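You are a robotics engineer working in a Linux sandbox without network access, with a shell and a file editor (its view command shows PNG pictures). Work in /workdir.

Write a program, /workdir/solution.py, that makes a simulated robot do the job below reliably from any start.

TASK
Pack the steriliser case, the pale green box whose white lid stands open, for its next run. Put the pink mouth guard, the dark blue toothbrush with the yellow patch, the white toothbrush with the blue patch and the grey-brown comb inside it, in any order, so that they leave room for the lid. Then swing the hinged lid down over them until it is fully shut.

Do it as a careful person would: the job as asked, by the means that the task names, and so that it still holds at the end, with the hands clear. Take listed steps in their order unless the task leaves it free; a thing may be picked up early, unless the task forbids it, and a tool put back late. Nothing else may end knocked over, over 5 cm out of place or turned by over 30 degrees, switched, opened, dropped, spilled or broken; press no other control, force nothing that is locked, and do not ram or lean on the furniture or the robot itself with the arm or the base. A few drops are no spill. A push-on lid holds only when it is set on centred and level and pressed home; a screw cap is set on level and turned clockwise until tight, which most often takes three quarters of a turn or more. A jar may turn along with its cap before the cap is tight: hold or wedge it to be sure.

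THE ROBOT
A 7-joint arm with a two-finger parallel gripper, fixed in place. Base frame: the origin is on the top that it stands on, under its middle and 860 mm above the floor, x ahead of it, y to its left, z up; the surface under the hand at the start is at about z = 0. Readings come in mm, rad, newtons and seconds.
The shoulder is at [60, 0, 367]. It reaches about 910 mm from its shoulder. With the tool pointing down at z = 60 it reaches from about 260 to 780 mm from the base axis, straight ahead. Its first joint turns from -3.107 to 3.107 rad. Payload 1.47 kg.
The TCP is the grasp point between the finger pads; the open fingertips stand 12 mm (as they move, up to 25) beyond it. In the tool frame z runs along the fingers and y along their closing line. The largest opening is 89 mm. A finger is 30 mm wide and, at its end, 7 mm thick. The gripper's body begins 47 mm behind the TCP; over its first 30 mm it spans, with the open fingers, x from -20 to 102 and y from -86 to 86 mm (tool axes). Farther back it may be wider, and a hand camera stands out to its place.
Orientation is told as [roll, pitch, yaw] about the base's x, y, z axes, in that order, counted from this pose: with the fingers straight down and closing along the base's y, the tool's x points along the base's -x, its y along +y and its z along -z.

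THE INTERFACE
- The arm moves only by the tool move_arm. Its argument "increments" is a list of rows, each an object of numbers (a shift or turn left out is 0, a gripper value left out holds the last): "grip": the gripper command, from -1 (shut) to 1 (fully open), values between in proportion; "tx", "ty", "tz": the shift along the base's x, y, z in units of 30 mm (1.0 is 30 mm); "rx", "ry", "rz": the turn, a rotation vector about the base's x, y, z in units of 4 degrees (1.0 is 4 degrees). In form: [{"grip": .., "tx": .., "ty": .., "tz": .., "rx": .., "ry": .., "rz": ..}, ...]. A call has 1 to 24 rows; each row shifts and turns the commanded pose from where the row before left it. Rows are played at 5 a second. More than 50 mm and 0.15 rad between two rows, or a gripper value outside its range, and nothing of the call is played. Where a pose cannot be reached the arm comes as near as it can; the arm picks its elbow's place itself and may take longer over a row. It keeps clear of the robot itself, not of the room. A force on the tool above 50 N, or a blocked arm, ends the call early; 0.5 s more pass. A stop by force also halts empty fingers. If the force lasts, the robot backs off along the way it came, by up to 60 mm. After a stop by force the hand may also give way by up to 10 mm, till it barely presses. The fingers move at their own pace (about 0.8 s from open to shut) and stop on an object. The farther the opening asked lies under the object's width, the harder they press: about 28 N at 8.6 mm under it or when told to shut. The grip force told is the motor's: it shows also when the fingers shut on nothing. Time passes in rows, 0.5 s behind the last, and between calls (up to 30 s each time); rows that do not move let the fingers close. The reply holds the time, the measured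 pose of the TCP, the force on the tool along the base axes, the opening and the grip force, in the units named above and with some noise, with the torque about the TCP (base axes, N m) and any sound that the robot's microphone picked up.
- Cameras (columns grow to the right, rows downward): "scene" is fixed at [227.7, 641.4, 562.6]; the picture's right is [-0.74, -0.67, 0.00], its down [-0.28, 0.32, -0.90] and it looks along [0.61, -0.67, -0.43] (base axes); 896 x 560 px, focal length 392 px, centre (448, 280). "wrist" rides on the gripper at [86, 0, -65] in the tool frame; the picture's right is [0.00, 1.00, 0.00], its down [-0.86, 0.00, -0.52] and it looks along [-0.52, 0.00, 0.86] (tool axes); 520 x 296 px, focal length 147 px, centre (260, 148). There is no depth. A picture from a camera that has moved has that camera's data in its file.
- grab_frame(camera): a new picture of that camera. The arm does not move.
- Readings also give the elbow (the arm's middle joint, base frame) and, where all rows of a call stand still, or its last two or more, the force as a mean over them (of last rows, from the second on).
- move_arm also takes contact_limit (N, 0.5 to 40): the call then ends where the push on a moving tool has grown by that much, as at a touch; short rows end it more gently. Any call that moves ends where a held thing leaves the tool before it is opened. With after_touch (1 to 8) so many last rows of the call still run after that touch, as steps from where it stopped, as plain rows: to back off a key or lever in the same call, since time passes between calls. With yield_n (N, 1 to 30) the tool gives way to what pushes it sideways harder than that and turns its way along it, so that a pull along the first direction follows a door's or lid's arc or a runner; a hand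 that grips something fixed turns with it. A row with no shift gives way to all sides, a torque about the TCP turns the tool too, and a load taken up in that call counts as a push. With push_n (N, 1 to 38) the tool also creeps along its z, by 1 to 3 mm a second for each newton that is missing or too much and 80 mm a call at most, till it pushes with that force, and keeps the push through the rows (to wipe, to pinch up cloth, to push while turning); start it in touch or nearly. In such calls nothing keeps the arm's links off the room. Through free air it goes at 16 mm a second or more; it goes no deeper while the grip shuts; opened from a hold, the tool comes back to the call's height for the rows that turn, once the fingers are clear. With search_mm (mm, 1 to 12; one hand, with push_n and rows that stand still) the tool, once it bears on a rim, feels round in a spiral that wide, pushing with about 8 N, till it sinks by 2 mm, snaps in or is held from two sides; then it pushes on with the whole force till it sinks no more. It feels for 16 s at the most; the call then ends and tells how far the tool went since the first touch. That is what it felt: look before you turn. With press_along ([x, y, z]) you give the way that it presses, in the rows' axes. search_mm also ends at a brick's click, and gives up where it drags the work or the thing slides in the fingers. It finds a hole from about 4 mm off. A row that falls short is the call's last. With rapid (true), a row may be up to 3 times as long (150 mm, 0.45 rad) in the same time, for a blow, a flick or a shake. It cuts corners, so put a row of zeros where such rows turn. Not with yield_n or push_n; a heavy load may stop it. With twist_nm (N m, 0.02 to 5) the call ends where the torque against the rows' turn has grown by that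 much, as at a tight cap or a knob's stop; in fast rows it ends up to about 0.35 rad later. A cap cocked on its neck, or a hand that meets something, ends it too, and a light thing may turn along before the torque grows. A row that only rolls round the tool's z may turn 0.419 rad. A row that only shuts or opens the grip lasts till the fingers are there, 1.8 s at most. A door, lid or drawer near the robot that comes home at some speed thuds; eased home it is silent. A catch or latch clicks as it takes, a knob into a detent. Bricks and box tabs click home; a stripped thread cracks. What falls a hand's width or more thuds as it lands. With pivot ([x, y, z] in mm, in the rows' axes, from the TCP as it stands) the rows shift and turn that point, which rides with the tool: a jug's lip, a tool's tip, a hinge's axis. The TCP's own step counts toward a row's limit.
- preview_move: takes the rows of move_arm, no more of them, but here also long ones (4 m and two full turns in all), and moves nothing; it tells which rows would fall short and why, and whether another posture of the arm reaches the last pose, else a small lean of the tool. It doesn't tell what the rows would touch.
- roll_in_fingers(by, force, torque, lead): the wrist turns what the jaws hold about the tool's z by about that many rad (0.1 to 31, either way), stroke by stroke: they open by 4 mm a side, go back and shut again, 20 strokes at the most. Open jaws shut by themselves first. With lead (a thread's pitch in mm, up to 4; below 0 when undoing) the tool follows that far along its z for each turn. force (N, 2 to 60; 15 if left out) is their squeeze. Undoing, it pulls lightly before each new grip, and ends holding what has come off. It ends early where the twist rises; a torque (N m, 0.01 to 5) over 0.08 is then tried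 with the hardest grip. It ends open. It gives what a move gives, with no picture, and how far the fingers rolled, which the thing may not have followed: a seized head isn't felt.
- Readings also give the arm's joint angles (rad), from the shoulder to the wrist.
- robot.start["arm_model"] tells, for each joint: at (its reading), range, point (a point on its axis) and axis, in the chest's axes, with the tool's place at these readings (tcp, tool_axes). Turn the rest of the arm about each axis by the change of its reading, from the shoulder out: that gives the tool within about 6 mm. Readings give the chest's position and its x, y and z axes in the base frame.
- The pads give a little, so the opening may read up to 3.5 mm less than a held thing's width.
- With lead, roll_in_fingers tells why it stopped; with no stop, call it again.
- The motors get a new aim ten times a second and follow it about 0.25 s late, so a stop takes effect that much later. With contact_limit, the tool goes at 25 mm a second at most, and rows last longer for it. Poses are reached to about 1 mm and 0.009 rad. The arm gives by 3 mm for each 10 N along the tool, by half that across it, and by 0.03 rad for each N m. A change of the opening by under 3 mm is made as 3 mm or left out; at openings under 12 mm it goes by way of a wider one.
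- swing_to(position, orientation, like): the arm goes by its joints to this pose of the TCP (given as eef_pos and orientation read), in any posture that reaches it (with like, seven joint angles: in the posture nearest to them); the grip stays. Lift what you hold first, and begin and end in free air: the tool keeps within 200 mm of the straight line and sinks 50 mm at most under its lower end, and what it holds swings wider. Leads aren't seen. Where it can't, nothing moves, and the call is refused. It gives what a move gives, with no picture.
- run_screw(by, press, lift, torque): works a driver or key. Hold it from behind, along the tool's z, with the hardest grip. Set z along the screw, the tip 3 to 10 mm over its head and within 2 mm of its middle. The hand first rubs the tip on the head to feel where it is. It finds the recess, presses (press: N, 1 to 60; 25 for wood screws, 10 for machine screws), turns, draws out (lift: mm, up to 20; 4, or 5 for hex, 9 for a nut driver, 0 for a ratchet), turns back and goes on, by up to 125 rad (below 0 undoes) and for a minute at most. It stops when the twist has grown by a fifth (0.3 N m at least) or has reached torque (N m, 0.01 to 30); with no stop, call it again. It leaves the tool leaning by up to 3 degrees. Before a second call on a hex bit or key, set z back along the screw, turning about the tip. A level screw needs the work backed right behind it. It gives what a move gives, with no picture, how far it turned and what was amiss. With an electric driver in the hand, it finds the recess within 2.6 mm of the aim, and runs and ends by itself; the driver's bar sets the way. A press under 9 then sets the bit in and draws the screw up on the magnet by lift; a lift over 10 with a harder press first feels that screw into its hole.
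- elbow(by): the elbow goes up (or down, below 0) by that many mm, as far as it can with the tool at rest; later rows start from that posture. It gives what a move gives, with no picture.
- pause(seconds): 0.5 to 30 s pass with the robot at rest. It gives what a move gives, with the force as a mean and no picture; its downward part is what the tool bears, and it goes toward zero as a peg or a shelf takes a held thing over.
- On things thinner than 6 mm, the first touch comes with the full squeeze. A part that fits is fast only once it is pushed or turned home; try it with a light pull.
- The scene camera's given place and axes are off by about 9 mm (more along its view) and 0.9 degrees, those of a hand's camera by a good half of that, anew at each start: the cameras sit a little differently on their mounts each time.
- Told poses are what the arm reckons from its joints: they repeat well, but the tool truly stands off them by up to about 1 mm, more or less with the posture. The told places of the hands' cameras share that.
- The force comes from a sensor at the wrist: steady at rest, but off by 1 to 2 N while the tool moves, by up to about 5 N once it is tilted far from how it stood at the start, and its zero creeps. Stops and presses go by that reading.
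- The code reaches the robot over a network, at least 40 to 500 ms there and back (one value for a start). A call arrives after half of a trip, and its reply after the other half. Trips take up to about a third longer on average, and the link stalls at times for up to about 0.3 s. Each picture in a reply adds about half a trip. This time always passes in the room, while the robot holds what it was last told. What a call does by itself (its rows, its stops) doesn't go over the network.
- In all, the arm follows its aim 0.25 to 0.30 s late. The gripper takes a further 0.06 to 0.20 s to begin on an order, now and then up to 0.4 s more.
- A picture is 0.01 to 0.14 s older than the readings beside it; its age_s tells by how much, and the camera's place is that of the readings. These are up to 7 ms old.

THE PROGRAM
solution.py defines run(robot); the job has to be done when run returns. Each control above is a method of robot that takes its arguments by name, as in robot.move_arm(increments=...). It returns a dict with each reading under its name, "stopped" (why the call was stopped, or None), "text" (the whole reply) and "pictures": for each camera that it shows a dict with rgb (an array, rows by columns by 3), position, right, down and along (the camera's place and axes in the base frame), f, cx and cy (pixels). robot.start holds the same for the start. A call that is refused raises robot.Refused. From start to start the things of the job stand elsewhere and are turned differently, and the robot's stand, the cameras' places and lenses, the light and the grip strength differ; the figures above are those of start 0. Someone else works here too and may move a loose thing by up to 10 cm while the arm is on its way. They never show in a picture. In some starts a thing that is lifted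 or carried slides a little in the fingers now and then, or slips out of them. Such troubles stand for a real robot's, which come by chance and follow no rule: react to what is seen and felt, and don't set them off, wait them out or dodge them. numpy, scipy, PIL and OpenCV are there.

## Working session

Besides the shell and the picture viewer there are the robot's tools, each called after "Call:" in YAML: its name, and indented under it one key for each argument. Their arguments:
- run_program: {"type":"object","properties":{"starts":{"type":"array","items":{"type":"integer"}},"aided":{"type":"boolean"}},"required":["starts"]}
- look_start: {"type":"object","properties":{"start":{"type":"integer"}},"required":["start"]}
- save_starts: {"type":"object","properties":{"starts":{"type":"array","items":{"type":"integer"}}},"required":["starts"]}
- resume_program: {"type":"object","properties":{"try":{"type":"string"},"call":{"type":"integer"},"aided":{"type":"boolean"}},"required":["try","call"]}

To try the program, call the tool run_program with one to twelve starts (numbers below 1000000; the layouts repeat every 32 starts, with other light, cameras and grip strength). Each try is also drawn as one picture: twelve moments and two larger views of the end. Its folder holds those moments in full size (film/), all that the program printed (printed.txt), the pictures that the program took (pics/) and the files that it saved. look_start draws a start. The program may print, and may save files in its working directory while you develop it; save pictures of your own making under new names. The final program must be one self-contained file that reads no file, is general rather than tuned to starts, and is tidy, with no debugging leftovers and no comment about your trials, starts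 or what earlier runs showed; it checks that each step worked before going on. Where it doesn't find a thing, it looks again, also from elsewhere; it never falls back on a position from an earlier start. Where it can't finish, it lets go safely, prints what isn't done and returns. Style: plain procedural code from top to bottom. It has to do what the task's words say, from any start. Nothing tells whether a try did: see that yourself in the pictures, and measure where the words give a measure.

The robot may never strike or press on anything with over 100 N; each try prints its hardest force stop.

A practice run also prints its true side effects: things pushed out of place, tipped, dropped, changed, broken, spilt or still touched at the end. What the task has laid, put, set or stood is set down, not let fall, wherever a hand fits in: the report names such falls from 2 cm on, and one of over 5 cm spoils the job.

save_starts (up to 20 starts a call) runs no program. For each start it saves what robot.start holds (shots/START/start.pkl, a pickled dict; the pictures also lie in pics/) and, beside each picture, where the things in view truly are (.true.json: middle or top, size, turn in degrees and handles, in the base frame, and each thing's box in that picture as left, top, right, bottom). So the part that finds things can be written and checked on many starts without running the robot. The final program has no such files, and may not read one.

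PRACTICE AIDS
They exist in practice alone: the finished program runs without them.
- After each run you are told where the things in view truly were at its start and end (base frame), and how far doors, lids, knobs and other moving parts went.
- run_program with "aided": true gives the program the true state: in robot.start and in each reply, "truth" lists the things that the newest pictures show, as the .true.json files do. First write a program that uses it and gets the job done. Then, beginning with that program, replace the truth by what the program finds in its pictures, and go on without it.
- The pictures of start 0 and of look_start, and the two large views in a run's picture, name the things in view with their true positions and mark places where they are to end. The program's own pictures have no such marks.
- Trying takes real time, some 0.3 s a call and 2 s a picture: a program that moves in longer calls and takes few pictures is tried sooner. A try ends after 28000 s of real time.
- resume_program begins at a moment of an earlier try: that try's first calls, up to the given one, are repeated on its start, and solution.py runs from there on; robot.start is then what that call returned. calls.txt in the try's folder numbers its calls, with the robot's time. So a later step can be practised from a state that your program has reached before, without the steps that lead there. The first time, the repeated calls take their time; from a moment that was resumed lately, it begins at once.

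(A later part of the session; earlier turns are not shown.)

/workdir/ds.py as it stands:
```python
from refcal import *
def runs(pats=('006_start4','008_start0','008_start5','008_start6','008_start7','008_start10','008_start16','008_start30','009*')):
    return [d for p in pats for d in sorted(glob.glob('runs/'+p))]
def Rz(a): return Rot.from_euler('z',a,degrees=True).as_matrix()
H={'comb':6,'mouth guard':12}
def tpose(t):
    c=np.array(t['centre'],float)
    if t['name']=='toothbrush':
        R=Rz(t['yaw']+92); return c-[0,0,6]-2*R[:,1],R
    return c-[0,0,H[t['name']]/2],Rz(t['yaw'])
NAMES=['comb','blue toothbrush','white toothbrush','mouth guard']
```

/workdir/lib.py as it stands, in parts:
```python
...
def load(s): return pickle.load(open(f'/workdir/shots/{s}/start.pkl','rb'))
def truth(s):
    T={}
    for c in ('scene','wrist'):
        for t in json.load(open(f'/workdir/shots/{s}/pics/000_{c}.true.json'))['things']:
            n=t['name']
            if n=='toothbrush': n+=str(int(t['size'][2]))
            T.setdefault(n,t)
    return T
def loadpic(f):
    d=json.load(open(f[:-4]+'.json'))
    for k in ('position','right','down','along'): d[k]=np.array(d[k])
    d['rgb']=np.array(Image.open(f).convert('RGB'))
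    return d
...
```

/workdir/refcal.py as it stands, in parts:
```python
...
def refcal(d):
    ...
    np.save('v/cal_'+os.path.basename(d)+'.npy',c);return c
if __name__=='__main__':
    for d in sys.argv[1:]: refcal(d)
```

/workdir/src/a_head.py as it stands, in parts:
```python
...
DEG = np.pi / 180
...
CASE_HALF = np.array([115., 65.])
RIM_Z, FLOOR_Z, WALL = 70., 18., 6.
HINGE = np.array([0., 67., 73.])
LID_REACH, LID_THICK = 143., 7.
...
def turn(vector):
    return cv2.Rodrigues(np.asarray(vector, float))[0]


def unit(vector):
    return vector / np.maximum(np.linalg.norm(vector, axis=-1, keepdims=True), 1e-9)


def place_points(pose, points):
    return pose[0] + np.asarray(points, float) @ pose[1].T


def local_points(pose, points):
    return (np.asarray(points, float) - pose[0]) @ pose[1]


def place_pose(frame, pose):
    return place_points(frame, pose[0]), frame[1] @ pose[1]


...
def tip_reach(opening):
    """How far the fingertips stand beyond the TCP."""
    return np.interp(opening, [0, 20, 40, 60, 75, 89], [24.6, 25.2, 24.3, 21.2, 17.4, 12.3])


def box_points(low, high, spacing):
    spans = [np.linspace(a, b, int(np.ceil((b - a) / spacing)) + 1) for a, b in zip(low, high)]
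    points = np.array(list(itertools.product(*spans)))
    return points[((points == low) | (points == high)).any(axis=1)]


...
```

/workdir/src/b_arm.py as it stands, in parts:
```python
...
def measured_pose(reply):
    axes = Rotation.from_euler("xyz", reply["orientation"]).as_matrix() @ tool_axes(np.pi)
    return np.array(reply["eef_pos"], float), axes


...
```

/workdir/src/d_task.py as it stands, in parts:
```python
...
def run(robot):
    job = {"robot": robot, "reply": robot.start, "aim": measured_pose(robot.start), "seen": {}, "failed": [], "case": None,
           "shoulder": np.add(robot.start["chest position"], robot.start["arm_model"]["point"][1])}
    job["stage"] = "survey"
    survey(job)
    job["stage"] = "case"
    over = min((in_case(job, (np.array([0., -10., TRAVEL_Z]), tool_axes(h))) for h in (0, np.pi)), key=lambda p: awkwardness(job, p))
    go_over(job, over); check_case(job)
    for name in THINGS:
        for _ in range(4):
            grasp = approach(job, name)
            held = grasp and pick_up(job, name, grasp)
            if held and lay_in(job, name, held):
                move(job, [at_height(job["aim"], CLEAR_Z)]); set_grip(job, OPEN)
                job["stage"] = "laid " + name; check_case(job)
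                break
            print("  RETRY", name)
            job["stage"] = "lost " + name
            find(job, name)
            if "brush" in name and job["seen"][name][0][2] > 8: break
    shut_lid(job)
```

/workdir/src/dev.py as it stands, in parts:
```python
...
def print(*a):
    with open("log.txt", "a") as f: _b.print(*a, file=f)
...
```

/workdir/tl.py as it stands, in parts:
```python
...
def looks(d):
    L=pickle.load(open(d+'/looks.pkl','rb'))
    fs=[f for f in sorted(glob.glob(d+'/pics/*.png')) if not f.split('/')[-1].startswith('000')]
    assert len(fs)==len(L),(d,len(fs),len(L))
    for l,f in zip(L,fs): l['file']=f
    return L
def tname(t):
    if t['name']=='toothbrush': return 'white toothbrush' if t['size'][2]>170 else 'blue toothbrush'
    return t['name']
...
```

View /workdir/v/m.jpg

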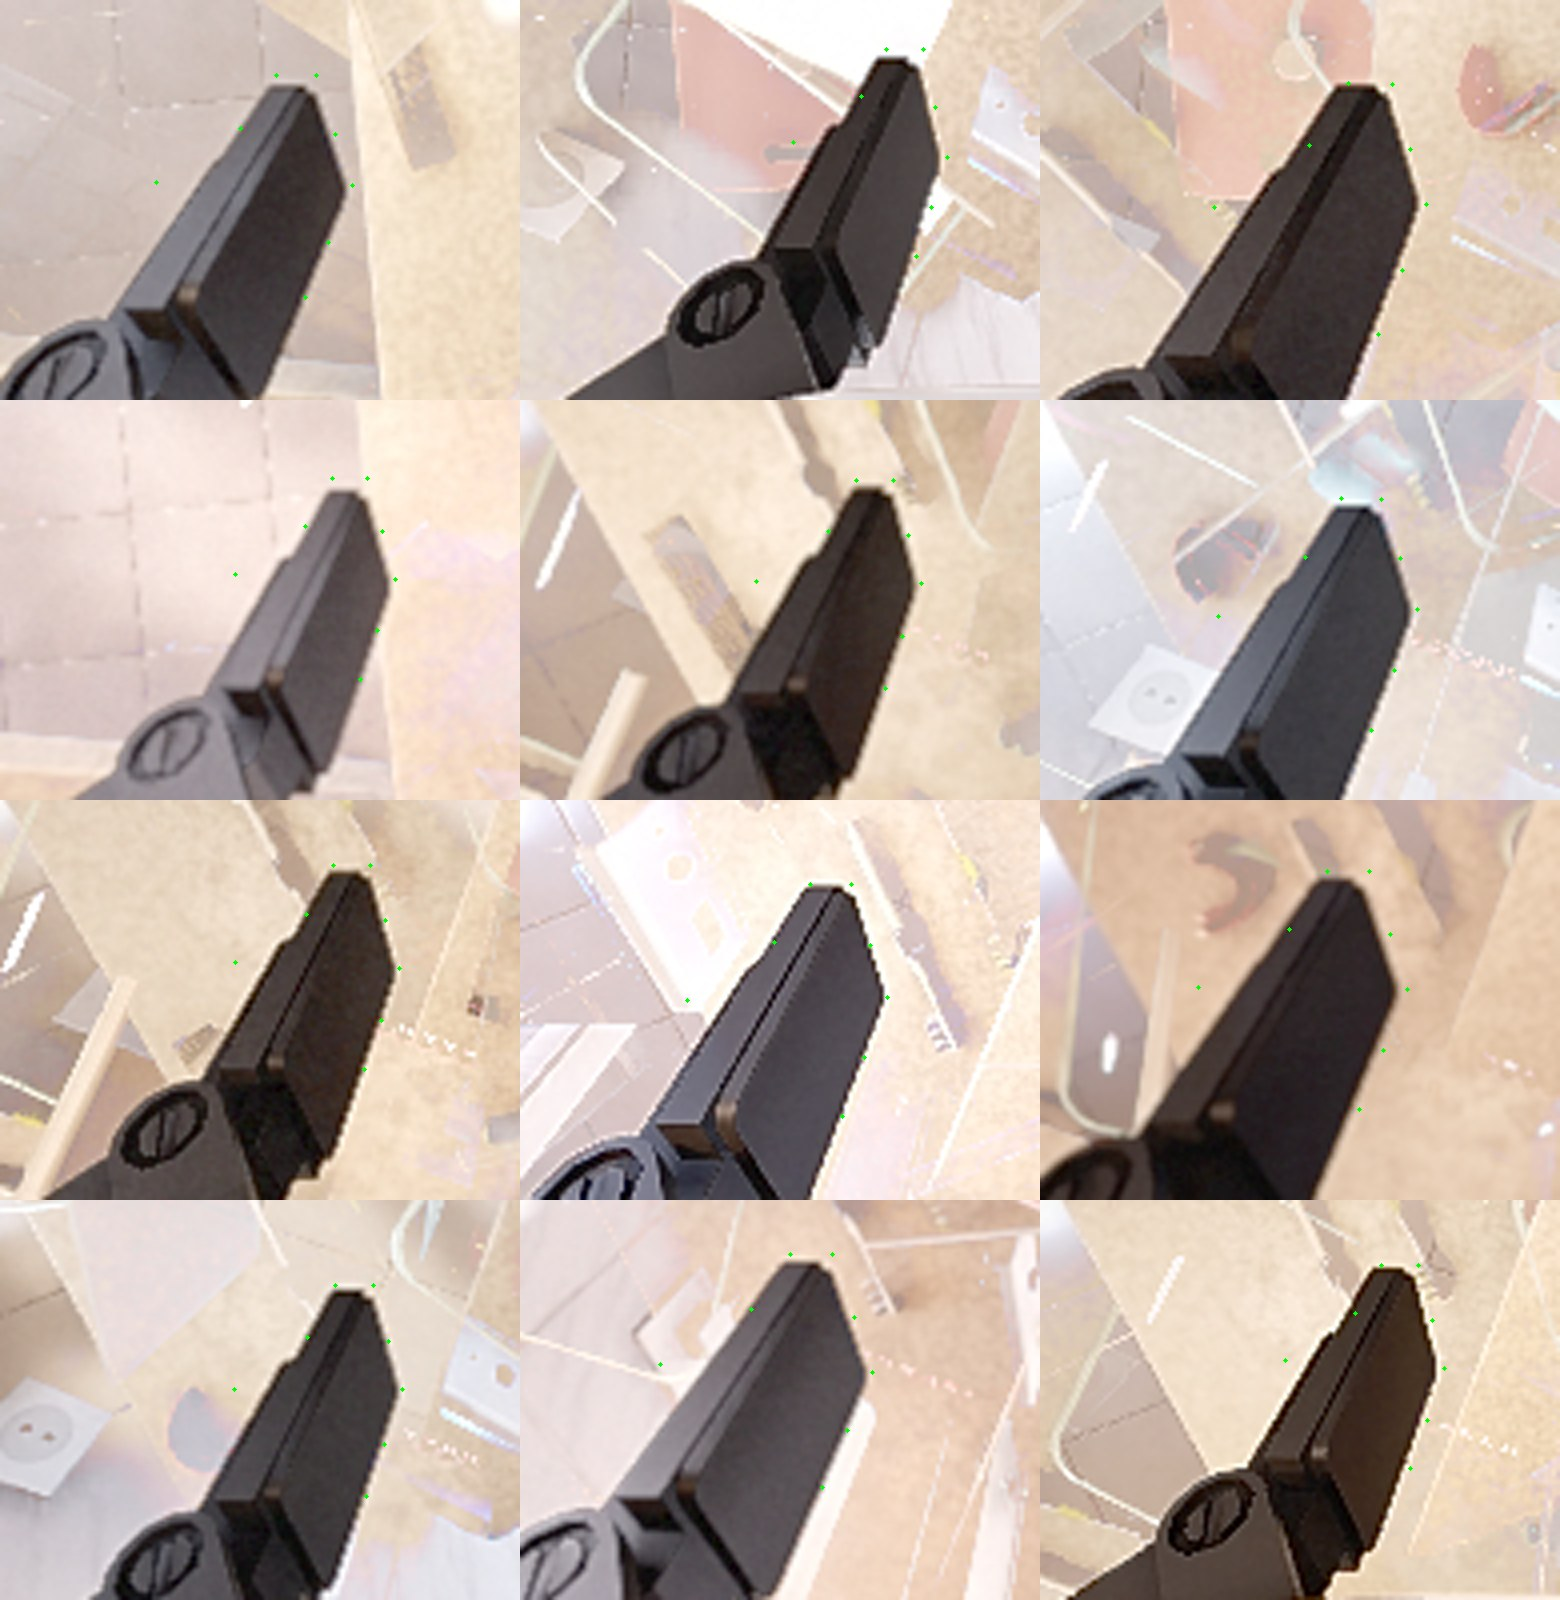

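```bash
cd /workdir; rm v/cal_009_start57.npy; cat > src/c1_match.py <<'E'
# ---------------------------------------------------------------- what things look like
# A model is a list of cues. An edge cue is a line that should show as an edge. A band cue is a line that
# should have more of some quality than two lines beside it. A quality weighs log red, green, blue and grain.

RED, BLUE, YELLOW = np.array([1, -1, 0, 0]), np.array([-1, 0, 1, 0]), np.array([0, 1, -1, 0])
VIOLET, LIGHT, GRAIN = np.array([0.4, -1, 0.6, 0]), np.array([0.2, 0.3, 0.5, 0]), np.array([0, 0, 0, 1])


def edge(weight, *lines):
    middles = np.vstack([(line[1:] + line[:-1]) / 2 for line in lines])
    return {"weight": weight, "points": [middles, middles + unit(np.vstack([np.diff(line, axis=0) for line in lines]))]}


def band(weight, quality, middle, one_side, other_side, allowance=0.):
    return {"weight": weight, "quality": quality.astype(np.float32), "allowance": allowance,
            "points": np.broadcast_arrays(middle, one_side, other_side)}


def stripe(weight, quality, line, reach, allowance=0.):
    return band(weight, quality, line, line + reach * Y, line - reach * Y, allowance)


def along_x(first, last, y, z, count):
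    return np.linspace((first, y, z), (last, y, z), count)


def both_sides(line):
    return line, line * [1, -1, 1]


def both_ends(line):
    return line, line * [-1, 1, 1]


def brush_model(end, handle, patch_on_handle, patch_on_ground):
    patch, butt = along_x(-11, 3, 0, 7, 4), along_x(end - 9, end - 4, 0, 6, 2)
    return [stripe(1, patch_on_ground, patch, 13),
            band(1, patch_on_handle, patch, (-31, 0, 6), (19, 0, 7)),
            stripe(1, handle, along_x(14, end - 12, 0, 7, 8), 12),
            stripe(0.4, handle, along_x(-50, -27, 0, 5, 4), 9),
            band(0.3, handle, butt, butt + 14 * X, butt + 14 * X),
            edge(1, *both_sides(along_x(10, end - 12, 6, 6, 8)), *both_sides(along_x(-52, -24, 3.5, 5, 4)))]


def comb_model():
    teeth, tips = along_x(-57, 57, -4, 4, 12), np.vstack(both_ends(np.linspace((58, -9, 4), (58, 1, 4), 2)))
    beside = teeth + 26 * Y, teeth - 18 * Y
    beyond = (tips * [1.27, 1, 1],) * 2
    return [band(1.2, GRAIN / 1.6 - LIGHT / 0.6, teeth, *beside),
            band(0.8, GRAIN / 1.6 - LIGHT / 0.6, tips, *beyond),
            *[band(0.25, hue / 0.15, teeth, *beside, allowance=2.2) for hue in (RED, -RED, YELLOW, -YELLOW)],
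            edge(1, *both_sides(along_x(-63, 63, 15, 4, 11))),
            edge(0.5, *both_ends(np.linspace((65, -14, 4), (65, 14, 4), 5))),
            edge(0.3, along_x(-63, 63, 6, 6, 9))]


def arch(half, count, z=8.):
    angles = np.linspace(6, 174, count) * DEG
    return np.column_stack([half * np.cos(angles), (half + 12) * np.sin(angles) - 21, np.full(count, z)])


def guard_model():
    ends = arch(23.5, 2)
    thirds = zip(*[np.split(arch(half, 15), 3) for half in (23.5, 37, 9)])
    return [*[band(0.8, RED / 0.35, *third) for third in thirds],
            band(0.5, RED / 0.35, ends, ends - 12 * Y, ends - 12 * Y),
            edge(1, arch(30, 15), arch(16.5, 9))]


def rim_line(inset):
    """The case's rim with its rounded corners, that far inside its outer edge."""
    angles = np.linspace(0, 90, 5) * DEG
    corner = CASE_HALF - 25 + (25 - inset) * np.column_stack([np.cos(angles), np.sin(angles)])
    quarter = np.vstack([corner[0] * [[1, 0], [1, 0.5]], corner, corner[-1] * [[0.75, 1], [0.5, 1], [0.25, 1], [0, 1]]])
    half = np.vstack([quarter, quarter[-2::-1] * [-1, 1]])
    return np.pad(np.vstack([half, half[-2::-1] * [1, -1]]), ((0, 0), (0, 1)), constant_values=RIM_Z)


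def case_model():
    tubes, ends = both_sides(along_x(-80, 80, TUBE_Y, TUBE_Z, 9)), np.vstack(both_sides(along_x(-85, 85, TUBE_Y, TUBE_Z, 2)))
    return [stripe(1.5, VIOLET / 0.15, np.vstack(tubes), 9),
            band(0.4, VIOLET / 0.15, ends, ends * [1.15, 1, 1], ends * [1.15, 1, 1]),
            band(0.5, -RED / 0.1, rim_line(3)[::2], rim_line(-7)[::2], rim_line(-7)[::2]),
            edge(1.5, rim_line(1)), edge(1, rim_line(WALL))]


def lid_model():
    side = np.linspace((CASE_HALF[0], -15, LID_THICK / 2), (CASE_HALF[0], 5 - LID_REACH, LID_THICK / 2), 9)
    return [edge(1, *both_ends(side)), *[edge(0.7, along_x(-105, 105, -LID_REACH, z, 13)) for z in (0, LID_THICK)]]


def fingers_model():
    """The outline of the open fingertips from the hand's camera, in the tool's frame."""
    lines = [((14.5, 51, 1), (14.5, 51, 10), 4), ((14.5, 50.5, 11), (14.5, 46, 11), 6),
             ((12, 44.5, 11), (-13, 44.5, 11), 9), ((-14.7, 44.5, 9), (-14.7, 44.5, -16), 9)]
    return [edge(1, *[side for line in lines for side in both_sides(np.linspace(*line))])]


TUBE_Y, TUBE_Z = 51., 53.
MODELS = {
    "comb": comb_model(),
    "blue toothbrush": brush_model(82, BLUE / 0.5, YELLOW / 0.8, YELLOW / 0.4),
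    "white toothbrush": brush_model(86, LIGHT / 0.3 + BLUE / 0.3, BLUE / 0.7 - LIGHT / 1.2, BLUE / 0.35),
    "mouth guard": guard_model(),
    "case": case_model(),
    "lid": lid_model(),
    "fingers": fingers_model(),
}


# ---------------------------------------------------------------- matching models to pictures

def camera_pose(picture):
    return np.array(picture["position"], float), np.column_stack([picture[axis] for axis in ("right", "down", "along")])


def blur(image, sigma):
    return cv2.GaussianBlur(image, (0, 0), sigma)


def make_view(picture, correction):
    """A picture made ready for matching: its qualities, and its edges' directions from coarse to fine."""
    rgb = np.asarray(picture["rgb"], np.float32)
    down, right = np.gradient(blur(rgb, 0.7), axis=(0, 1))
    doubled = np.dstack([(right ** 2 - down ** 2).mean(axis=2), (2 * right * down).mean(axis=2)])
    edges = doubled / (2.2 * blur((right ** 2 + down ** 2).mean(axis=2), 2.) + 6)[..., None]
    logs = np.log(rgb + 12)
    grey = logs.mean(axis=2)
    grain = np.log(blur(np.abs(grey - blur(grey, 1.3)), 1.2) + 0.01)
    return {"pose": place_pose(camera_pose(picture), (correction, np.eye(3))), "f": picture["f"],
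            "centre": np.float32([picture["cx"], picture["cy"]]) - 0.5, "free": np.ones(grey.shape, np.float32),
            "qualities": np.dstack([blur(logs, 0.6), grain]),
            "edges": [blur(edges, 3.5) * 2.6, blur(edges, 1.7) * 1.7, blur(edges, 0.7) * 1.15]}


def pixels_of(view, points):
    """Where points, given in the camera's frame, fall in its picture."""
    return (points[..., :2] * (view["f"] / np.maximum(points[..., 2:], 1.)) + view["centre"]).astype(np.float32)


def sample(image, pixels):
    return cv2.remap(image, pixels, None, cv2.INTER_LINEAR)


def match(view, name, poses, level):
    """How well a model fits the view at each of many poses: near 0 for chance, near 1 for a full fit."""
    origins = local_points(view["pose"], poses[0]).astype(np.float32)[:, None]
    axes = (poses[1].transpose(0, 2, 1) @ view["pose"][1]).astype(np.float32)
    total = possible = 0.
    for cue in MODELS[name]:
        first, *others = [pixels_of(view, origins + np.float32(points) @ axes) for points in cue["points"]]
        free = np.min([sample(view["free"], pixels) for pixels in (first, *others)], axis=0)
        if "quality" in cue:
            middle, *sides = [sample(view["qualities"], pixels) @ cue["quality"] for pixels in (first, *others)]
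            fit = np.tanh(cue["allowance"] + middle - np.maximum(*sides))
        else:
            (u, v), field = np.moveaxis(others[0] - first, 2, 0), sample(view["edges"][level], first)
            fit = np.tanh(1.5 * (field[..., 0] * (u * u - v * v) + field[..., 1] * 2 * u * v) / (u * u + v * v + 1e-9))
        total += cue["weight"] * (free * np.maximum(fit, -0.5)).mean(axis=1)
        possible += cue["weight"] * (0.35 + 0.65 * free.mean(axis=1))
        if len(origins) == 1: view.setdefault("parts", []).append(round(float((free * fit).mean()), 2))  # DEV
    return total / possible


def poses_of(states):
    """A state is x, y, z, yaw, pitch, roll and, for the case, the lid's angle."""
    return states[..., :3], Rotation.from_euler("ZYX", states[..., 3:6]).as_matrix()


def state_of(pose):
    return np.r_[pose[0], Rotation.from_matrix(pose[1]).as_euler("ZYX")]


def climb(rate, states, moves, rounds=18, tries=70):
    """Improve the states by random mixes of the moves, ever smaller. Gives (score, state), best first."""
    random = np.random.default_rng(0)
    states = np.array(states, float)
    for done in np.arange(rounds) / rounds:
        size = (len(states), tries, len(moves))
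        mix = random.normal(size=size) * (random.random(size) < 0.6) * 0.04 ** done
        mix[:, 0] = 0
        trials = states[:, None] + mix @ moves
        scores = rate(trials.reshape(-1, states.shape[1]), int(3 * done)).reshape(-1, tries)
        states = trials[np.arange(len(states)), scores.argmax(axis=1)]
    return sorted(zip(scores.max(axis=1), states), key=lambda found: -found[0])


def likely_states(view, name, z, count=14):
    """Rough level poses at the height z: the model is turned about each spot that looks like its first cue."""
    cue = MODELS[name][0]
    anchors = cue["points"][0][1::3]
    steps = np.arange(-600., 600, 3)
    grid = np.dstack([*np.meshgrid(steps, steps), np.full((len(steps),) * 2, z + anchors[0, 2])])
    grid += place_points(view["pose"], 400 * Z) * [1, 1, 0]
    pixels = pixels_of(view, local_points(view["pose"], grid))
    free, quality = sample(view["free"], pixels), sample(view["qualities"] @ cue["quality"], pixels)
    free = np.float32(free > 0.99)
    peak = free * (blur(quality * free, 1.6) / (blur(free, 1.6) + 1e-4) - blur(quality * free, 7) / (blur(free, 7) + 1e-4))
    peak *= peak == cv2.dilate(peak, np.ones((11, 11)))
    spots = grid.reshape(-1, 3)[np.argsort(-peak.ravel())[:min(100, 240 // len(anchors))]]
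    yaws = np.arange(0, 360, 6) * DEG
    turned = np.array([np.r_[-turn(Z * yaw) @ anchor, yaw, 0, 0] for yaw in yaws for anchor in anchors])
    states = np.pad(spots, ((0, 0), (0, 3)))[:, None] + turned
    scores = match(view, name, poses_of(states.reshape(-1, 6)), 1).reshape(len(spots), -1)
    best = states[np.arange(len(spots)), scores.argmax(axis=1)]
    return best[np.argsort(-scores.max(axis=1))[:count]]


FLAT_MOVES = np.diag([7., 7., 0., 7 * DEG, 0., 0.])[[0, 1, 3]]


def camera_correction(start, picture):
    """How far the hand's camera sits off its stated place, from where the open fingers show in two pictures."""
    first = start["pictures"]["wrist"]
    view = make_view(dict(first, rgb=np.maximum(first["rgb"], picture["rgb"])), np.zeros(3))
    tool = measured_pose(start)

    def rate(shifts, level):
        return match(view, "fingers", (tool[0] - shifts @ view["pose"][1].T, np.tile(tool[1], (len(shifts), 1, 1))), level)

    shifts = np.array(list(itertools.product(range(-12, 13, 2), range(-12, 13, 2), range(-27, 28, 3))))
    return climb(rate, shifts[np.argsort(-rate(shifts, 1))[:8]], 1.5 * np.eye(3))[0]


E
cat > vz.py <<'E'
from ds import *
import time
G={}
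def loadsrc(*parts):
    exec(''.join(open(f'/workdir/src/{p}.py').read() for p in ('a_head','b_arm')+parts),G); return G
def fake_start(d):
    p=loadpic(d+'/pics/000_wrist.png'); s0=load(0)
    mount=G['local_pose'](G['camera_pose'](s0['pictures']['wrist']),G['measured_pose'](s0))
    t=G['place_pose'](G['camera_pose'](p),mount)
    return {'pictures':{'wrist':p},'eef_pos':t[0],'orientation':Rot.from_matrix(t[1]@np.diag([-1,1,-1.])).as_euler('xyz')},mount
def fcal(d):
    l=[l for l in looks(d) if l['camera']=='wrist'][0]
    return G['camera_correction'](fake_start(d)[0],loadpic(l['file']))
E
python - <<'E'
from vz import *
loadsrc('c1_match'); E=[]
for d in runs():
    t=time.time(); s,c=fcal(d)
    if '57' in d: print(d,s,c); continue
    r=refcal(d)
    # error of a point at the fingertips and one 230 mm away
    e=[np.array(q)-(Rot.from_rotvec(r[3:]).inv().apply(np.array(q)-r[:3])+c) for q in ((0,27,120),(0,-45,250))]
    E.append(np.r_[e[0],e[1]])
    print(d[5:],round(s,2),c.round(1),e[0].round(1),e[1].round(1),round(time.time()-t,1))
print(np.mean(E,0).round(2),np.std(E,0).round(2))
E
```

```text
006_start4 0.17 [12.6 -1.5 18.3] [-10.9   1.  -13.8] [-10.9   1.1 -13.8] 0.1
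008_start0 0.22 [ -4.7  16.8 -28.7] [  2.2 -21.2  28.9] [  1.3 -21.6  28.7] 0.1
008_start5 0.23 [ -2.5 -20.9 -13.5] [-0.1 21.5 18.7] [-1.6 22.2 19.1] 0.1
008_start6 0.15 [ -7.9 -18.9  27.8] [ 12.3  21.2 -43.4] [ 11.6  22.2 -42.9] 0.1
008_start7 0.16 [-3.8 -4.8  3.4] [10.   4.3 -5.4] [10.6  4.3 -5.4] 0.1
008_start10 0.14 [10.4 -4.5 11. ] [-17.    7.3 -19.5] [-16.9   7.  -19.7] 0.1
008_start16 0.18 [-15.2   3.5 -38.2] [10.1 -2.5 48.8] [ 8.2 -2.5 48.8] 0.1
008_start30 0.19 [-10.2  -8.5  -2.9] [ 10.9   4.5 -10.7] [ 11.7   4.5 -10.7] 0.1
009_start33 0.18 [ 13.  -12.9  11.9] [-14.3   9.5 -20.1] [-14.3  10.5 -19.6] 0.1
009_start34 0.16 [ 1.7 -2.6 24.2] [ -2.2  -1.5 -21.3] [ -4.4  -1.3 -21.2] 0.1
009_start35 0.16 [ 10.7 -16.5   0.9] [-11.4  16.8 -11.1] [-10.8  18.6 -10.1] 0.1
009_start38 0.17 [ 0.7  6.1 19.6] [  0.6  -6.9 -17.7] [  1.4  -6.6 -17.6] 0.1
009_start40 0.18 [  1.1 -11.7  -9.5] [-0.2 13.4 14.3] [-1.3 13.8 14.5] 0.1
009_start41 0.13 [-4.6 -1.  14.7] [  1.9  -2.  -21.5] [  1.2  -1.5 -21.1] 0.1
009_start43 0.21 [15.2 -4.  15.9] [-11.8   8.5 -12. ] [-11.8   9.  -11.7] 0.1
009_start44 0.17 [ 1.5  1.4 22.2] [ -2.7  -2.  -32.9] [ -3.1  -1.4 -32.5] 0.1
009_start49 0.22 [ -6.3  -3.1 -14.9] [ 4.8  8.5 22.3] [ 5.4  9.  22.6] 0.1
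runs/009_start57 0.24127448 [ -2.70951993 -19.34934328 -16.79196628]
009_start59 0.17 [ 7.8 -0.2 15.3] [-10.2  -3.   -6.4] [-9.6 -3.8 -6.9] 0.1
009_start60 0.14 [ 1.1  6.7 28.7] [ -0.9  -4.2 -24. ] [ -0.6  -2.8 -23.3] 0.1
[-1.51  3.86 -6.68 -1.8   4.25 -6.46] [ 8.75 10.15 22.5   8.63 10.48 22.39]
```

```bash
cd /workdir; python - <<'E'
from vz import *
loadsrc('c1_match'); d=runs()[2]
st,m=fake_start(d); print(st['eef_pos'],st['orientation'],m)
v=G['make_view'](st['pictures']['wrist'],np.zeros(3)); t=G['measured_pose'](st)
c=G['MODELS']['fingers'][0]
print(G['pixels_of'](v,G['local_points'](v['pose'],G['place_points'](t,c['points'][0])))[::6].round())
print([abs(e).max() for e in v['edges']])
E
```

```text
[ 459.22116197 -138.42658447  406.65823811] [-0.00287321 -0.00182794  0.00522026] (array([-0.24551, 40.67644, 99.87298]), array([[-1.300e-03,  1.000e+00, -9.000e-04],
       [-8.556e-01, -1.600e-03, -5.176e-01],
       [-5.176e-01,  2.000e-04,  8.556e-01]]))
[[339. 189.]
 [332. 180.]
 [188. 180.]
 [320. 191.]
 [196. 185.]
 [201. 202.]
 [323. 227.]
 [199. 219.]]
[np.float32(1.1060828), np.float32(0.9909726), np.float32(1.3842248)]
```

```bash
cd /workdir; sed -i 's/doubled = np.dstack(\[(right \*\* 2 - down \*\* 2).mean(axis=2), (2 \* right \* down)/doubled = np.dstack([(down ** 2 - right ** 2).mean(axis=2), (-2 * right * down)/' src/c1_match.py; cat > t_cal.py <<'E'
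from vz import *
loadsrc('c1_match'); E=[]
for d in runs():
    s,c=fcal(d)
    if '57' in d: print(d,s,c); continue
    r=refcal(d)
    e=[np.array(q)-(Rot.from_rotvec(r[3:]).inv().apply(np.array(q)-r[:3])+c) for q in ((0,27,120),(0,-45,250))]
    E.append(np.r_[s,e[0],e[1]])
print(np.mean(E,0).round(2),np.std(E,0).round(2),np.min(E,0).round(2),np.max(E,0).round(2),sep='\n')
E
python t_cal.py
```

```text
runs/009_start57 0.8924138 [-2.35728218 -1.05081403  2.90894104]
[ 0.88  0.31 -0.62 -1.47  0.02 -0.23 -1.25]
[0.02 0.22 0.41 1.08 0.95 0.63 1.12]
[ 0.79 -0.19 -1.31 -4.55 -1.79 -1.32 -3.97]
[0.9  0.81 0.28 0.29 1.27 1.52 0.57]
```

```bash
cd /workdir; python - <<'E'
s=open('src/c1_match.py').read()
s=s.replace("""((12, 44.5, 11), (-13, 44.5, 11), 9), ((-14.7, 44.5, 9), (-14.7, 44.5, -16), 9)]""","""((12, 45, 11), (-13, 45, 11), 9), ((-15, 45, 9), (-15, 45, -16), 9)]""")
s=s.replace("((14.5, 51, 1), (14.5, 51, 10), 4), ((14.5, 50.5, 11), (14.5, 46, 11), 6)","((14, 51.5, 1), (14, 51.5, 10), 4), ((14, 51, 11), (14, 46.5, 11), 6)")
open('src/c1_match.py','w').write(s)
E
python t_cal.py; cat > t_det.py <<'E'
from vz import *
from multiprocessing import Pool
loadsrc('c1_match'); cv2.setNumThreads(1)
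names=[n for n in NAMES if any(a in n for a in sys.argv[1].split(','))]; stages=sys.argv[2].split(',')
def work(d):
    c=fcal(d)[1]; out=[]; T={}; L=looks(d)
    for n,t in truth(int(d.split('start')[1])%32).items(): T[tname(t)]=t
    for l in L:
        now={tname(t):t for t in l['truth']}; T.update(now)
        if l['camera']!='wrist' or l['stage'].split()[0] not in stages: continue
        v=G['make_view'](loadpic(l['file']),c)
        for n in names:
            if l['stage'].split()[0] in('hover','near') and n not in l['stage']: continue
            if T[n]['centre'][2]>8 or (T[n]['tilt']>150): continue
            o,R=tpose(T[n])
            F=G['climb'](lambda s,k:G['match'](v,n,G['poses_of'](s),k),G['likely_states'](v,n,0.),G['FLAT_MOVES'])
            good=[f for f in F if np.linalg.norm(f[1][:3]-o)<14]; bad=[f for f in F if np.linalg.norm(f[1][:3]-o)>=45]
            r={'file':l['file'],'n':n,'stage':l['stage'],'in':n in now,'dist':np.linalg.norm(o-v['pose'][0]),'true':(o,R),'c':c,'good':good[0] if good else (0,None),'bad':bad[0] if bad else (0,None),'top':F[0]}
            for k in('good','bad'):
                if r[k][1] is not None: v['parts']=[]; G['match'](v,n,G['poses_of'](r[k][1][None]),2); r[k+'p']=v['parts']
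            out.append(r)
    return out
def crop(r,pose):
    p=fix(loadpic(r['file']),np.r_[r['c'],0,0,0]); return patch(p,pose[0]+[0,0,6],pose[1][:,0],-pose[1][:,1],260,110,1.)
if __name__=='__main__':
    t=time.time(); A=sum(Pool(2).map(work,runs()),[]); print('time',time.time()-t,len(A)); ims=[];lab=[]
    for n in names:
        B=[r for r in A if r['n']==n]; P=[r for r in B if r['in'] and r['dist']<560]
        q=lambda x:np.percentile(x,[0,5,10,25,50,75,90,95,100]).round(2)
        print(n,len(P),'\n true',q([r['good'][0] for r in P]),'\n false',q([r['bad'][0] for r in B]))
        best={}
        for r in B: k=r['file'].split('/')[1]; best[k]=(max(best.get(k,(0,0))[0],r['good'][0]),max(best.get(k,(0,0))[1],r['bad'][0]))
        print(' per run',[(k[4:],round(float(a),2),round(float(b),2)) for k,(a,b) in sorted(best.items(),key=lambda x:x[1][0]-x[1][1])[:4]])
        E=np.array([np.r_[((r['good'][1][:3]-r['true'][0])@r['true'][1])[:2],(np.degrees(r['good'][1][3]-np.arctan2(r['true'][1][1,0],r['true'][1][0,0]))+90)%180-90] for r in P if r['good'][0]>.5])
        print(' err',E.mean(0).round(1),E.std(0).round(1),abs(E).max(0).round(1))
        for r in sorted(P,key=lambda r:r['good'][0])[:12]: ims.append(crop(r,r['true'])); lab.append('T %.2f %s\n%s'%(r['good'][0],r['file'][5:-10].replace('start','').replace('/pics',''),r.get('goodp','')))
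        for r in sorted(B,key=lambda r:-r['bad'][0])[:6]: ims.append(crop(r,G['poses_of'](r['bad'][1]))); lab.append('F %.2f %s\n%s'%(r['bad'][0],r['file'][5:-10].replace('start','').replace('/pics',''),r['badp']))
    grid(ims,6,'v/m.jpg',[s.replace('0.','.').replace(', ',' ') for s in lab])
E
export OMP_NUM_THREADS=1; python t_det.py comb,blue,white,mouth survey
```

```text
runs/009_start57 0.8810294 [-2.36643001 -0.9702147   2.14874528]
[ 0.86  0.31 -0.73 -0.45  0.02 -0.34 -0.23]
[0.03 0.24 0.41 1.06 0.95 0.61 1.11]
[ 0.76 -0.2  -1.41 -3.42 -1.75 -1.37 -2.84]
[0.89 0.85 0.15 1.26 1.26 1.37 1.54]
time 27.89568829536438 240
comb 34 
 true [0.   0.7  0.83 0.85 0.87 0.9  0.91 0.91 0.93] 
 false [0.58 0.59 0.6  0.64 0.68 0.69 0.73 0.75 0.77]
 per run [('start7', 0.75, 0.69), ('start34', 0.85, 0.73), ('start33', 0.88, 0.75), ('start40', 0.9, 0.77)]
 err [-0.3  0.8 -0.1] [2.3 3.4 0.6] [ 7.4 10.8  1.4]
blue toothbrush 37 
 true [0.   0.   0.6  0.69 0.75 0.81 0.83 0.84 0.87] 
 false [0.2  0.22 0.25 0.28 0.33 0.38 0.42 0.44 0.47]
 per run [('start59', 0.71, 0.39), ('start40', 0.69, 0.35), ('start33', 0.76, 0.42), ('start41', 0.83, 0.47)]
 err [ 0.6 -2.3  0.4] [1.8 2.6 1.1] [4.3 8.6 3.8]
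white toothbrush 42 
 true [0.   0.   0.03 0.53 0.72 0.82 0.86 0.88 0.88] 
 false [0.34 0.42 0.45 0.49 0.55 0.58 0.62 0.64 0.7 ]
 per run [('start6', 0.66, 0.63), ('start33', 0.7, 0.56), ('start60', 0.83, 0.67), ('start59', 0.72, 0.56)]
 err [0.8 0.4 0.3] [2.2 2.3 0.6] [6.3 4.9 1.4]
mouth guard 36 
 true [0.   0.   0.17 0.7  0.81 0.85 0.86 0.88 0.89] 
 false [0.24 0.28 0.3  0.34 0.39 0.43 0.5  0.52 0.6 ]
 per run [('start6', 0.0, 0.43), ('start44', 0.88, 0.6), ('start40', 0.83, 0.54), ('start43', 0.83, 0.52)]
 err [-0.1  0.4  0.2] [2.6 2.2 4.8] [ 6.3  9.3 16.3]
```

View /workdir/v/m.jpg

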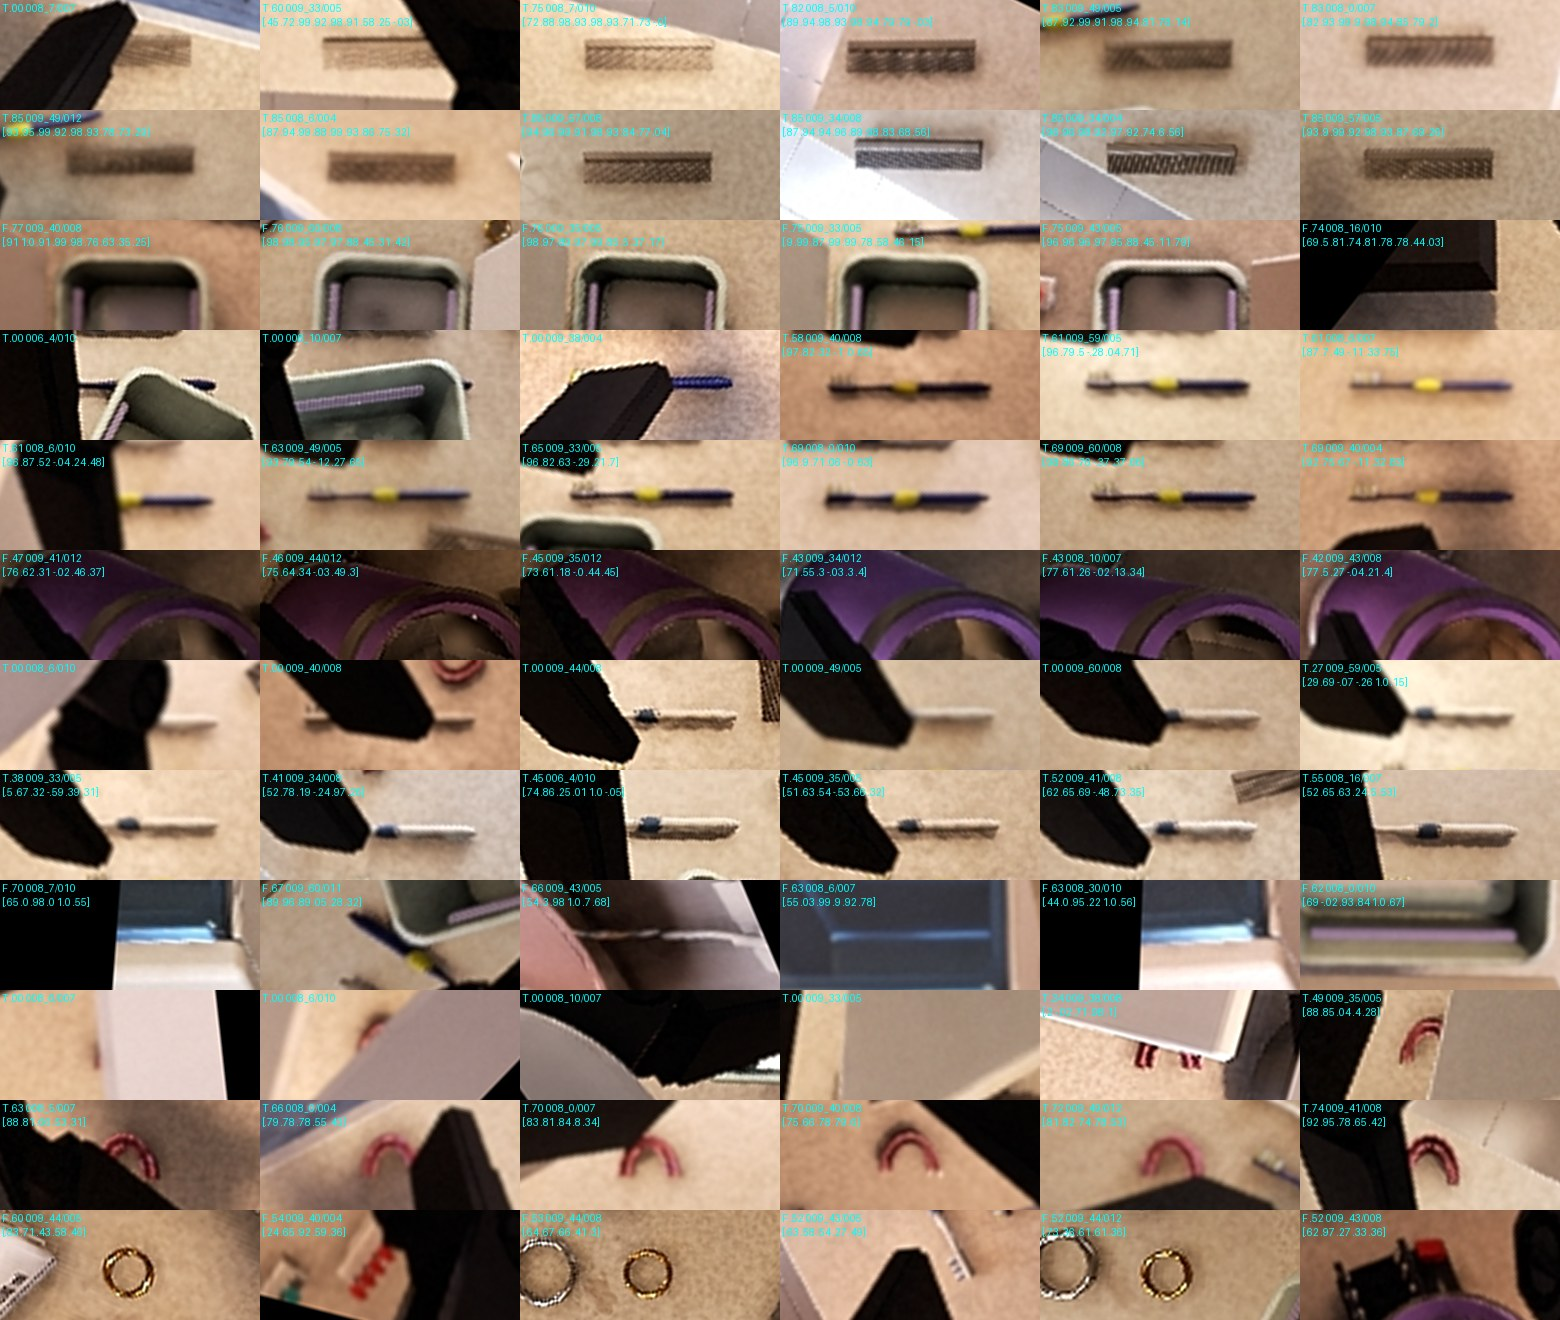

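```bash
cd /workdir; python - <<'E'
s=open('src/c1_match.py').read()
s=s.replace("""    total = possible = 0.
""","""    misses = []
""")
s=s.replace("""        total += cue["weight"] * (free * np.maximum(fit, -0.5)).mean(axis=1)
        possible += cue["weight"] * (0.35 + 0.65 * free.mean(axis=1))
        if len(origins) == 1: view.setdefault("parts", []).append(round(float((free * fit).mean()), 2))  # DEV
    return total / possible
""","""        # What is hidden counts a little, as a poor fit.
        weights = 0.3 + 0.7 * free
        misses.append(1 - np.average(free * np.maximum(fit, -0.5) + 0.25 * (1 - free), axis=1, weights=weights))
        if len(origins) == 1: view.setdefault("parts", []).append(round(1 - float(misses[-1][0]), 2))  # DEV
    return 1 - np.sqrt(np.average(np.square(misses), axis=0, weights=[cue["weight"] for cue in MODELS[name]]))
""")
s=s.replace("brush_model(82, BLUE / 0.5,","brush_model(82, BLUE / 0.55 - LIGHT / 1.5,")
s=s.replace("band(0.8, RED / 0.35, *third)","band(0.8, crimson, *third)").replace("band(0.5, RED / 0.35, ends,","band(0.5, crimson, ends,")
s=s.replace("    ends = arch(23.5, 2)\n","    ends, crimson = arch(23.5, 2), RED / 0.35 - YELLOW / 0.7\n")
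s=s.replace("""            edge(0.3, along_x(-63, 63, 6, 6, 9))]""","""            edge(0.05, along_x(-63, 63, 6, 6, 9))]""")
s=s.replace('''def match(view''','''def hiding(view, boxes):
    """The view with those parts of its picture left out that the boxes cover."""
    free = view["free"].copy()
    for pose, low, high in boxes:
        points = local_points(view["pose"], place_points(pose, box_points(low, high, 30.)))
        if (points[:, 2] > 10).any():
            cv2.fillConvexPoly(free, cv2.convexHull(np.int32(pixels_of(view, points[points[:, 2] > 10]).round())), 0.)
    return dict(view, free=free)


def without_fingers(view, tool, opening):
    gap, tip = opening / 2 - 1, tip_reach(opening)
    parts = [((-16, gap, tip - 42), (16, gap + 12, tip)), ((-16, gap + 4, -60), (16, gap + 40, tip - 42))]
    return hiding(view, [((tool[0], tool[1] * [1, side, 1]), low, high) for side in (1, -1) for low, high in parts])


def match(view''')
s+='''def case_of(state):
    return {"pose": poses_of(state), "lid": state[6]}


def fit_case(view, states, spread):
    """The best (score, case) near the states. The case rests on the counter, though perhaps tilted by its cord."""
    def rate(states, level):
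        states[:, 2] = np.abs(states[:, 4:6]) @ (CASE_HALF - 10)
        origins, axes = poses_of(states)
        lids = origins + axes @ HINGE, axes @ Rotation.from_rotvec(-states[:, 6:] * X).as_matrix()
        return (0.75 * match(view, "case", (origins, axes), level) + 0.25 * match(view, "lid", lids, level)
                - 0.002 * states[:, 2])

    moves = spread * np.diag([9., 9., 0., 5 * DEG, 1.5 * DEG, 1 * DEG, 5 * DEG])
    best = [state for _, state in climb(rate, states, moves, 12, 50)[:3]]
    score, state = climb(lambda states, _: rate(states, 2), best, moves / spread / 2, 30)[0]
    return score, case_of(state)


def search_case(view):
    rough = likely_states(view, "case", 0., 6)
    return fit_case(view, [np.r_[state + [0, 0, 0, flip, 0, 0], 101 * DEG] for state in rough for flip in (0, np.pi)], 1.)


'''
open('src/c1_match.py','w').write(s)
s=open('vz.py').read()
s+='''
def tcase(T):
    b,l=T['UV steriliser'],T['UV steriliser lid']; x=-np.array(l['axis'])
    R=Rz(np.degrees(np.arctan2(x[1],x[0])))@G['turn'](-G['Y']*x[2])
    return {'pose':(np.array(b['centre'])-35*R[:,2],R),'lid':np.radians(l['now'])}
def walk(d,stages):
    c=fcal(d)[1]; T={}; mount=fake_start(d)[1]
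    for n,t in truth(int(d.split('start')[1])%32).items(): T[tname(t)]=t
    for l in looks(d):
        now={tname(t):t for t in l['truth']}; T.update(now)
        if l['camera']!='wrist' or l['stage'].split()[0] not in stages: continue
        p=loadpic(l['file']); l['tool']=G['place_pose'](G['camera_pose'](p),mount); l['c']=c
        yield l,G['without_fingers'](G['make_view'](p,c),l['tool'],l['width']),dict(T),now
q=lambda x:np.percentile(x,[0,5,10,25,50,75,90,95,100]).round(2)
def overlay(l,v,items,K=1):
    im=cv2.resize(loadpic(l['file'])['rgb'],None,fx=K,fy=K,interpolation=cv2.INTER_CUBIC)
    for n,pose in items:
        for cue in G['MODELS'][n]:
            for u in G['pixels_of'](v,G['local_points'](v['pose'],G['place_points'](pose,cue['points'][0]))):
                if abs(u).max()<2000: cv2.circle(im,tuple(int(a) for a in (u+.5)*K),1,(255,0,0) if 'quality' in cue else (0,255,0),-1)
    return im
def short(l): return l['file'][5:-10].replace('start','').replace('/pics','')
'''
open('vz.py','w').write(s)
s=open('t_det.py').read()
a=s.index("    c=fcal(d)[1]"); b=s.index("        for n in names:\n            if l['stage']")
s=s[:a]+"""    out=[]
    for l,v,T,now in walk(d,stages):
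        c=l['c']; case=tcase(T); v=G['hiding'](v,G['fixed_boxes']({'case':case})+[(case['pose'],(-115,-65,0),(115,65,70))])
"""+s[b:]
open('t_det.py','w').write(s)
E
cat > t_case.py <<'E'
from vz import *
from multiprocessing import Pool
loadsrc('c1_match'); cv2.setNumThreads(1); stages=sys.argv[1].split(',')
def work(d):
    out=[]; rng=np.random.default_rng(1)
    for l,v,T,now in walk(d,stages):
        t=tcase(T)
        if T['UV steriliser']['tilt']>5: continue
        if l['stage']=='survey': s,c=G['search_case'](v)
        else: s,c=G['fit_case'](v,[np.r_[G['state_of'](t['pose']),t['lid']]+rng.normal(size=7)*[3,3,0,.03,0,0,.03]]*3,1.)
        e=G['state_of'](G['local_pose'](t['pose'],c['pose'])); e=np.r_[e[:3],np.degrees(e[3:]),np.degrees(c['lid']-t['lid'])]
        out.append(dict(s=s,e=e,st=l['stage'].split()[0],ok=abs(e[:2]).max()<15 and abs(e[3])<10,seen='UV steriliser' in now,im=overlay(l,v,[('case',c['pose']),('lid',G['lid_pose'](c))]),f=short(l)))
    return out
if __name__=='__main__':
    t=time.time(); A=sum(Pool(2).map(work,runs()),[]); print(time.time()-t,len(A))
    for st in stages:
        B=[r for r in A if r['st']==st]; P=[r for r in B if r['ok']]; N=[r for r in B if not r['ok']]
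        E=np.array([r['e'] for r in P]); print(st,len(P),len(N),sum(r['seen'] for r in N),'\n true',q([r['s'] for r in P]),'\n false',q([r['s'] for r in N]) if N else '','\n',E.mean(0).round(1),E.std(0).round(1),abs(E).max(0).round(1))
    best={}
    for r in A: k=r['f'].split('/')[0]; best[k]=max(best.get(k,0),round(float(r['s']*r['ok']),2))
    print(sorted(best.items(),key=lambda x:x[1])[:6])
    S=sorted([r for r in A if r['ok']],key=lambda r:r['s'])[:3]+sorted([r for r in A if r['ok']],key=lambda r:-abs(r['e'][:3]).max())[:3]+sorted([r for r in A if not r['ok']],key=lambda r:-r['s'])[:3]
    grid([r['im'] for r in S],3,'v/m.jpg',['%s %.2f %s'%(r['f'],r['s'],r['e'].round()) for r in S])
E
export OMP_NUM_THREADS=1; python t_det.py comb,blue,white,mouth survey; python t_case.py survey,case,carry,laid,lid
```

```text
time 27.89051079750061 240
comb 34 
 true [0.63 0.73 0.82 0.84 0.86 0.88 0.9  0.91 0.91] 
 false [0.5  0.52 0.53 0.55 0.57 0.61 0.63 0.64 0.68]
 per run [('start7', 0.75, 0.67), ('start34', 0.84, 0.64), ('start35', 0.89, 0.68), ('start59', 0.87, 0.64)]
 err [-0.4  1.  -0.2] [2.2 3.4 0.6] [ 7.4 10.8  1.3]
blue toothbrush 37 
 true [0.   0.31 0.57 0.73 0.77 0.83 0.86 0.88 0.89] 
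 false [0.28 0.29 0.3  0.31 0.33 0.36 0.41 0.44 0.46]
 per run [('start59', 0.76, 0.44), ('start6', 0.66, 0.33), ('start49', 0.76, 0.4), ('start40', 0.73, 0.36)]
 err [ 0.7 -2.2 -0.2] [2.2 2.2 0.6] [4.6 7.6 1.9]
white toothbrush 42 
 true [0.   0.01 0.32 0.46 0.69 0.8  0.84 0.84 0.86] 
 false [0.31 0.33 0.35 0.39 0.42 0.45 0.52 0.53 0.59]
 per run [('start6', 0.63, 0.51), ('start57', 0.6, 0.45), ('start43', 0.81, 0.59), ('start4', 0.74, 0.5)]
 err [0.7 0.1 0.7] [2.6 2.2 2.1] [ 7.6  4.9 11.6]
mouth guard 36 
 true [0.   0.   0.24 0.62 0.77 0.81 0.83 0.84 0.86] 
 false [0.29 0.31 0.32 0.35 0.38 0.4  0.43 0.45 0.49]
 per run [('start6', 0.0, 0.46), ('start0', 0.64, 0.38), ('start43', 0.8, 0.49), ('start10', 0.72, 0.4)]
 err [ 0.3  0.2 -1.2] [ 3.3  2.8 10.9] [ 7.1  9.1 53.5]
27.6061692237854 249
survey 45 15 15 
 true [0.33 0.38 0.4  0.44 0.51 0.61 0.64 0.66 0.68] 
 false [0.26 0.27 0.28 0.29 0.29 0.32 0.47 0.5  0.51] 
 [ 0.2 -0.6  0.5  0.1  0.  -0.1 -0.5] [3.9 3.8 2.  1.1 0.9 1.  3.9] [11.2 11.5  6.7  3.1  2.2  2.7 12.3]
case 20 0 0 
 true [0.59 0.6  0.6  0.62 0.64 0.65 0.66 0.66 0.7 ] 
 false  
 [-0.4 -0.1 -0.3 -0.2  0.1  0.3  0.8] [1.1 1.1 1.3 0.9 0.5 0.4 1.4] [2.9 2.8 3.5 1.8 1.3 1.2 4.3]
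carry 76 0 0 
 true [0.3  0.34 0.37 0.5  0.54 0.56 0.57 0.58 0.6 ] 
 false  
 [-0.1 -0.8 -0.5 -0.2  0.  -0.3  1.3] [1.6 1.4 1.2 0.8 0.6 0.7 5.9] [ 5.8  5.7  3.7  2.1  2.3  3.2 18.2]
laid 75 0 0 
 true [0.38 0.51 0.52 0.55 0.6  0.63 0.65 0.67 0.7 ] 
 false  
 [-0.1 -0.6 -0.3 -0.1  0.1 -0.1  3.1] [1.2 1.2 1.  0.6 0.6 0.6 6.7] [ 3.9  3.3  2.9  1.6  2.   2.6 20.4]
lid 18 0 0 
 true [0.57 0.59 0.6  0.62 0.63 0.64 0.65 0.65 0.69] 
 false  
 [-0.5  0.2 -0.1 -0.1  0.1  0.2  0.5] [1.3 1.1 1.2 0.7 0.3 0.4 1.2] [3.7 2.  4.  1.3 0.7 1.8 4.5]
[('008_6', 0.59), ('008_0', 0.61), ('008_5', 0.61), ('008_30', 0.62), ('008_7', 0.64), ('009_43', 0.64)]
```

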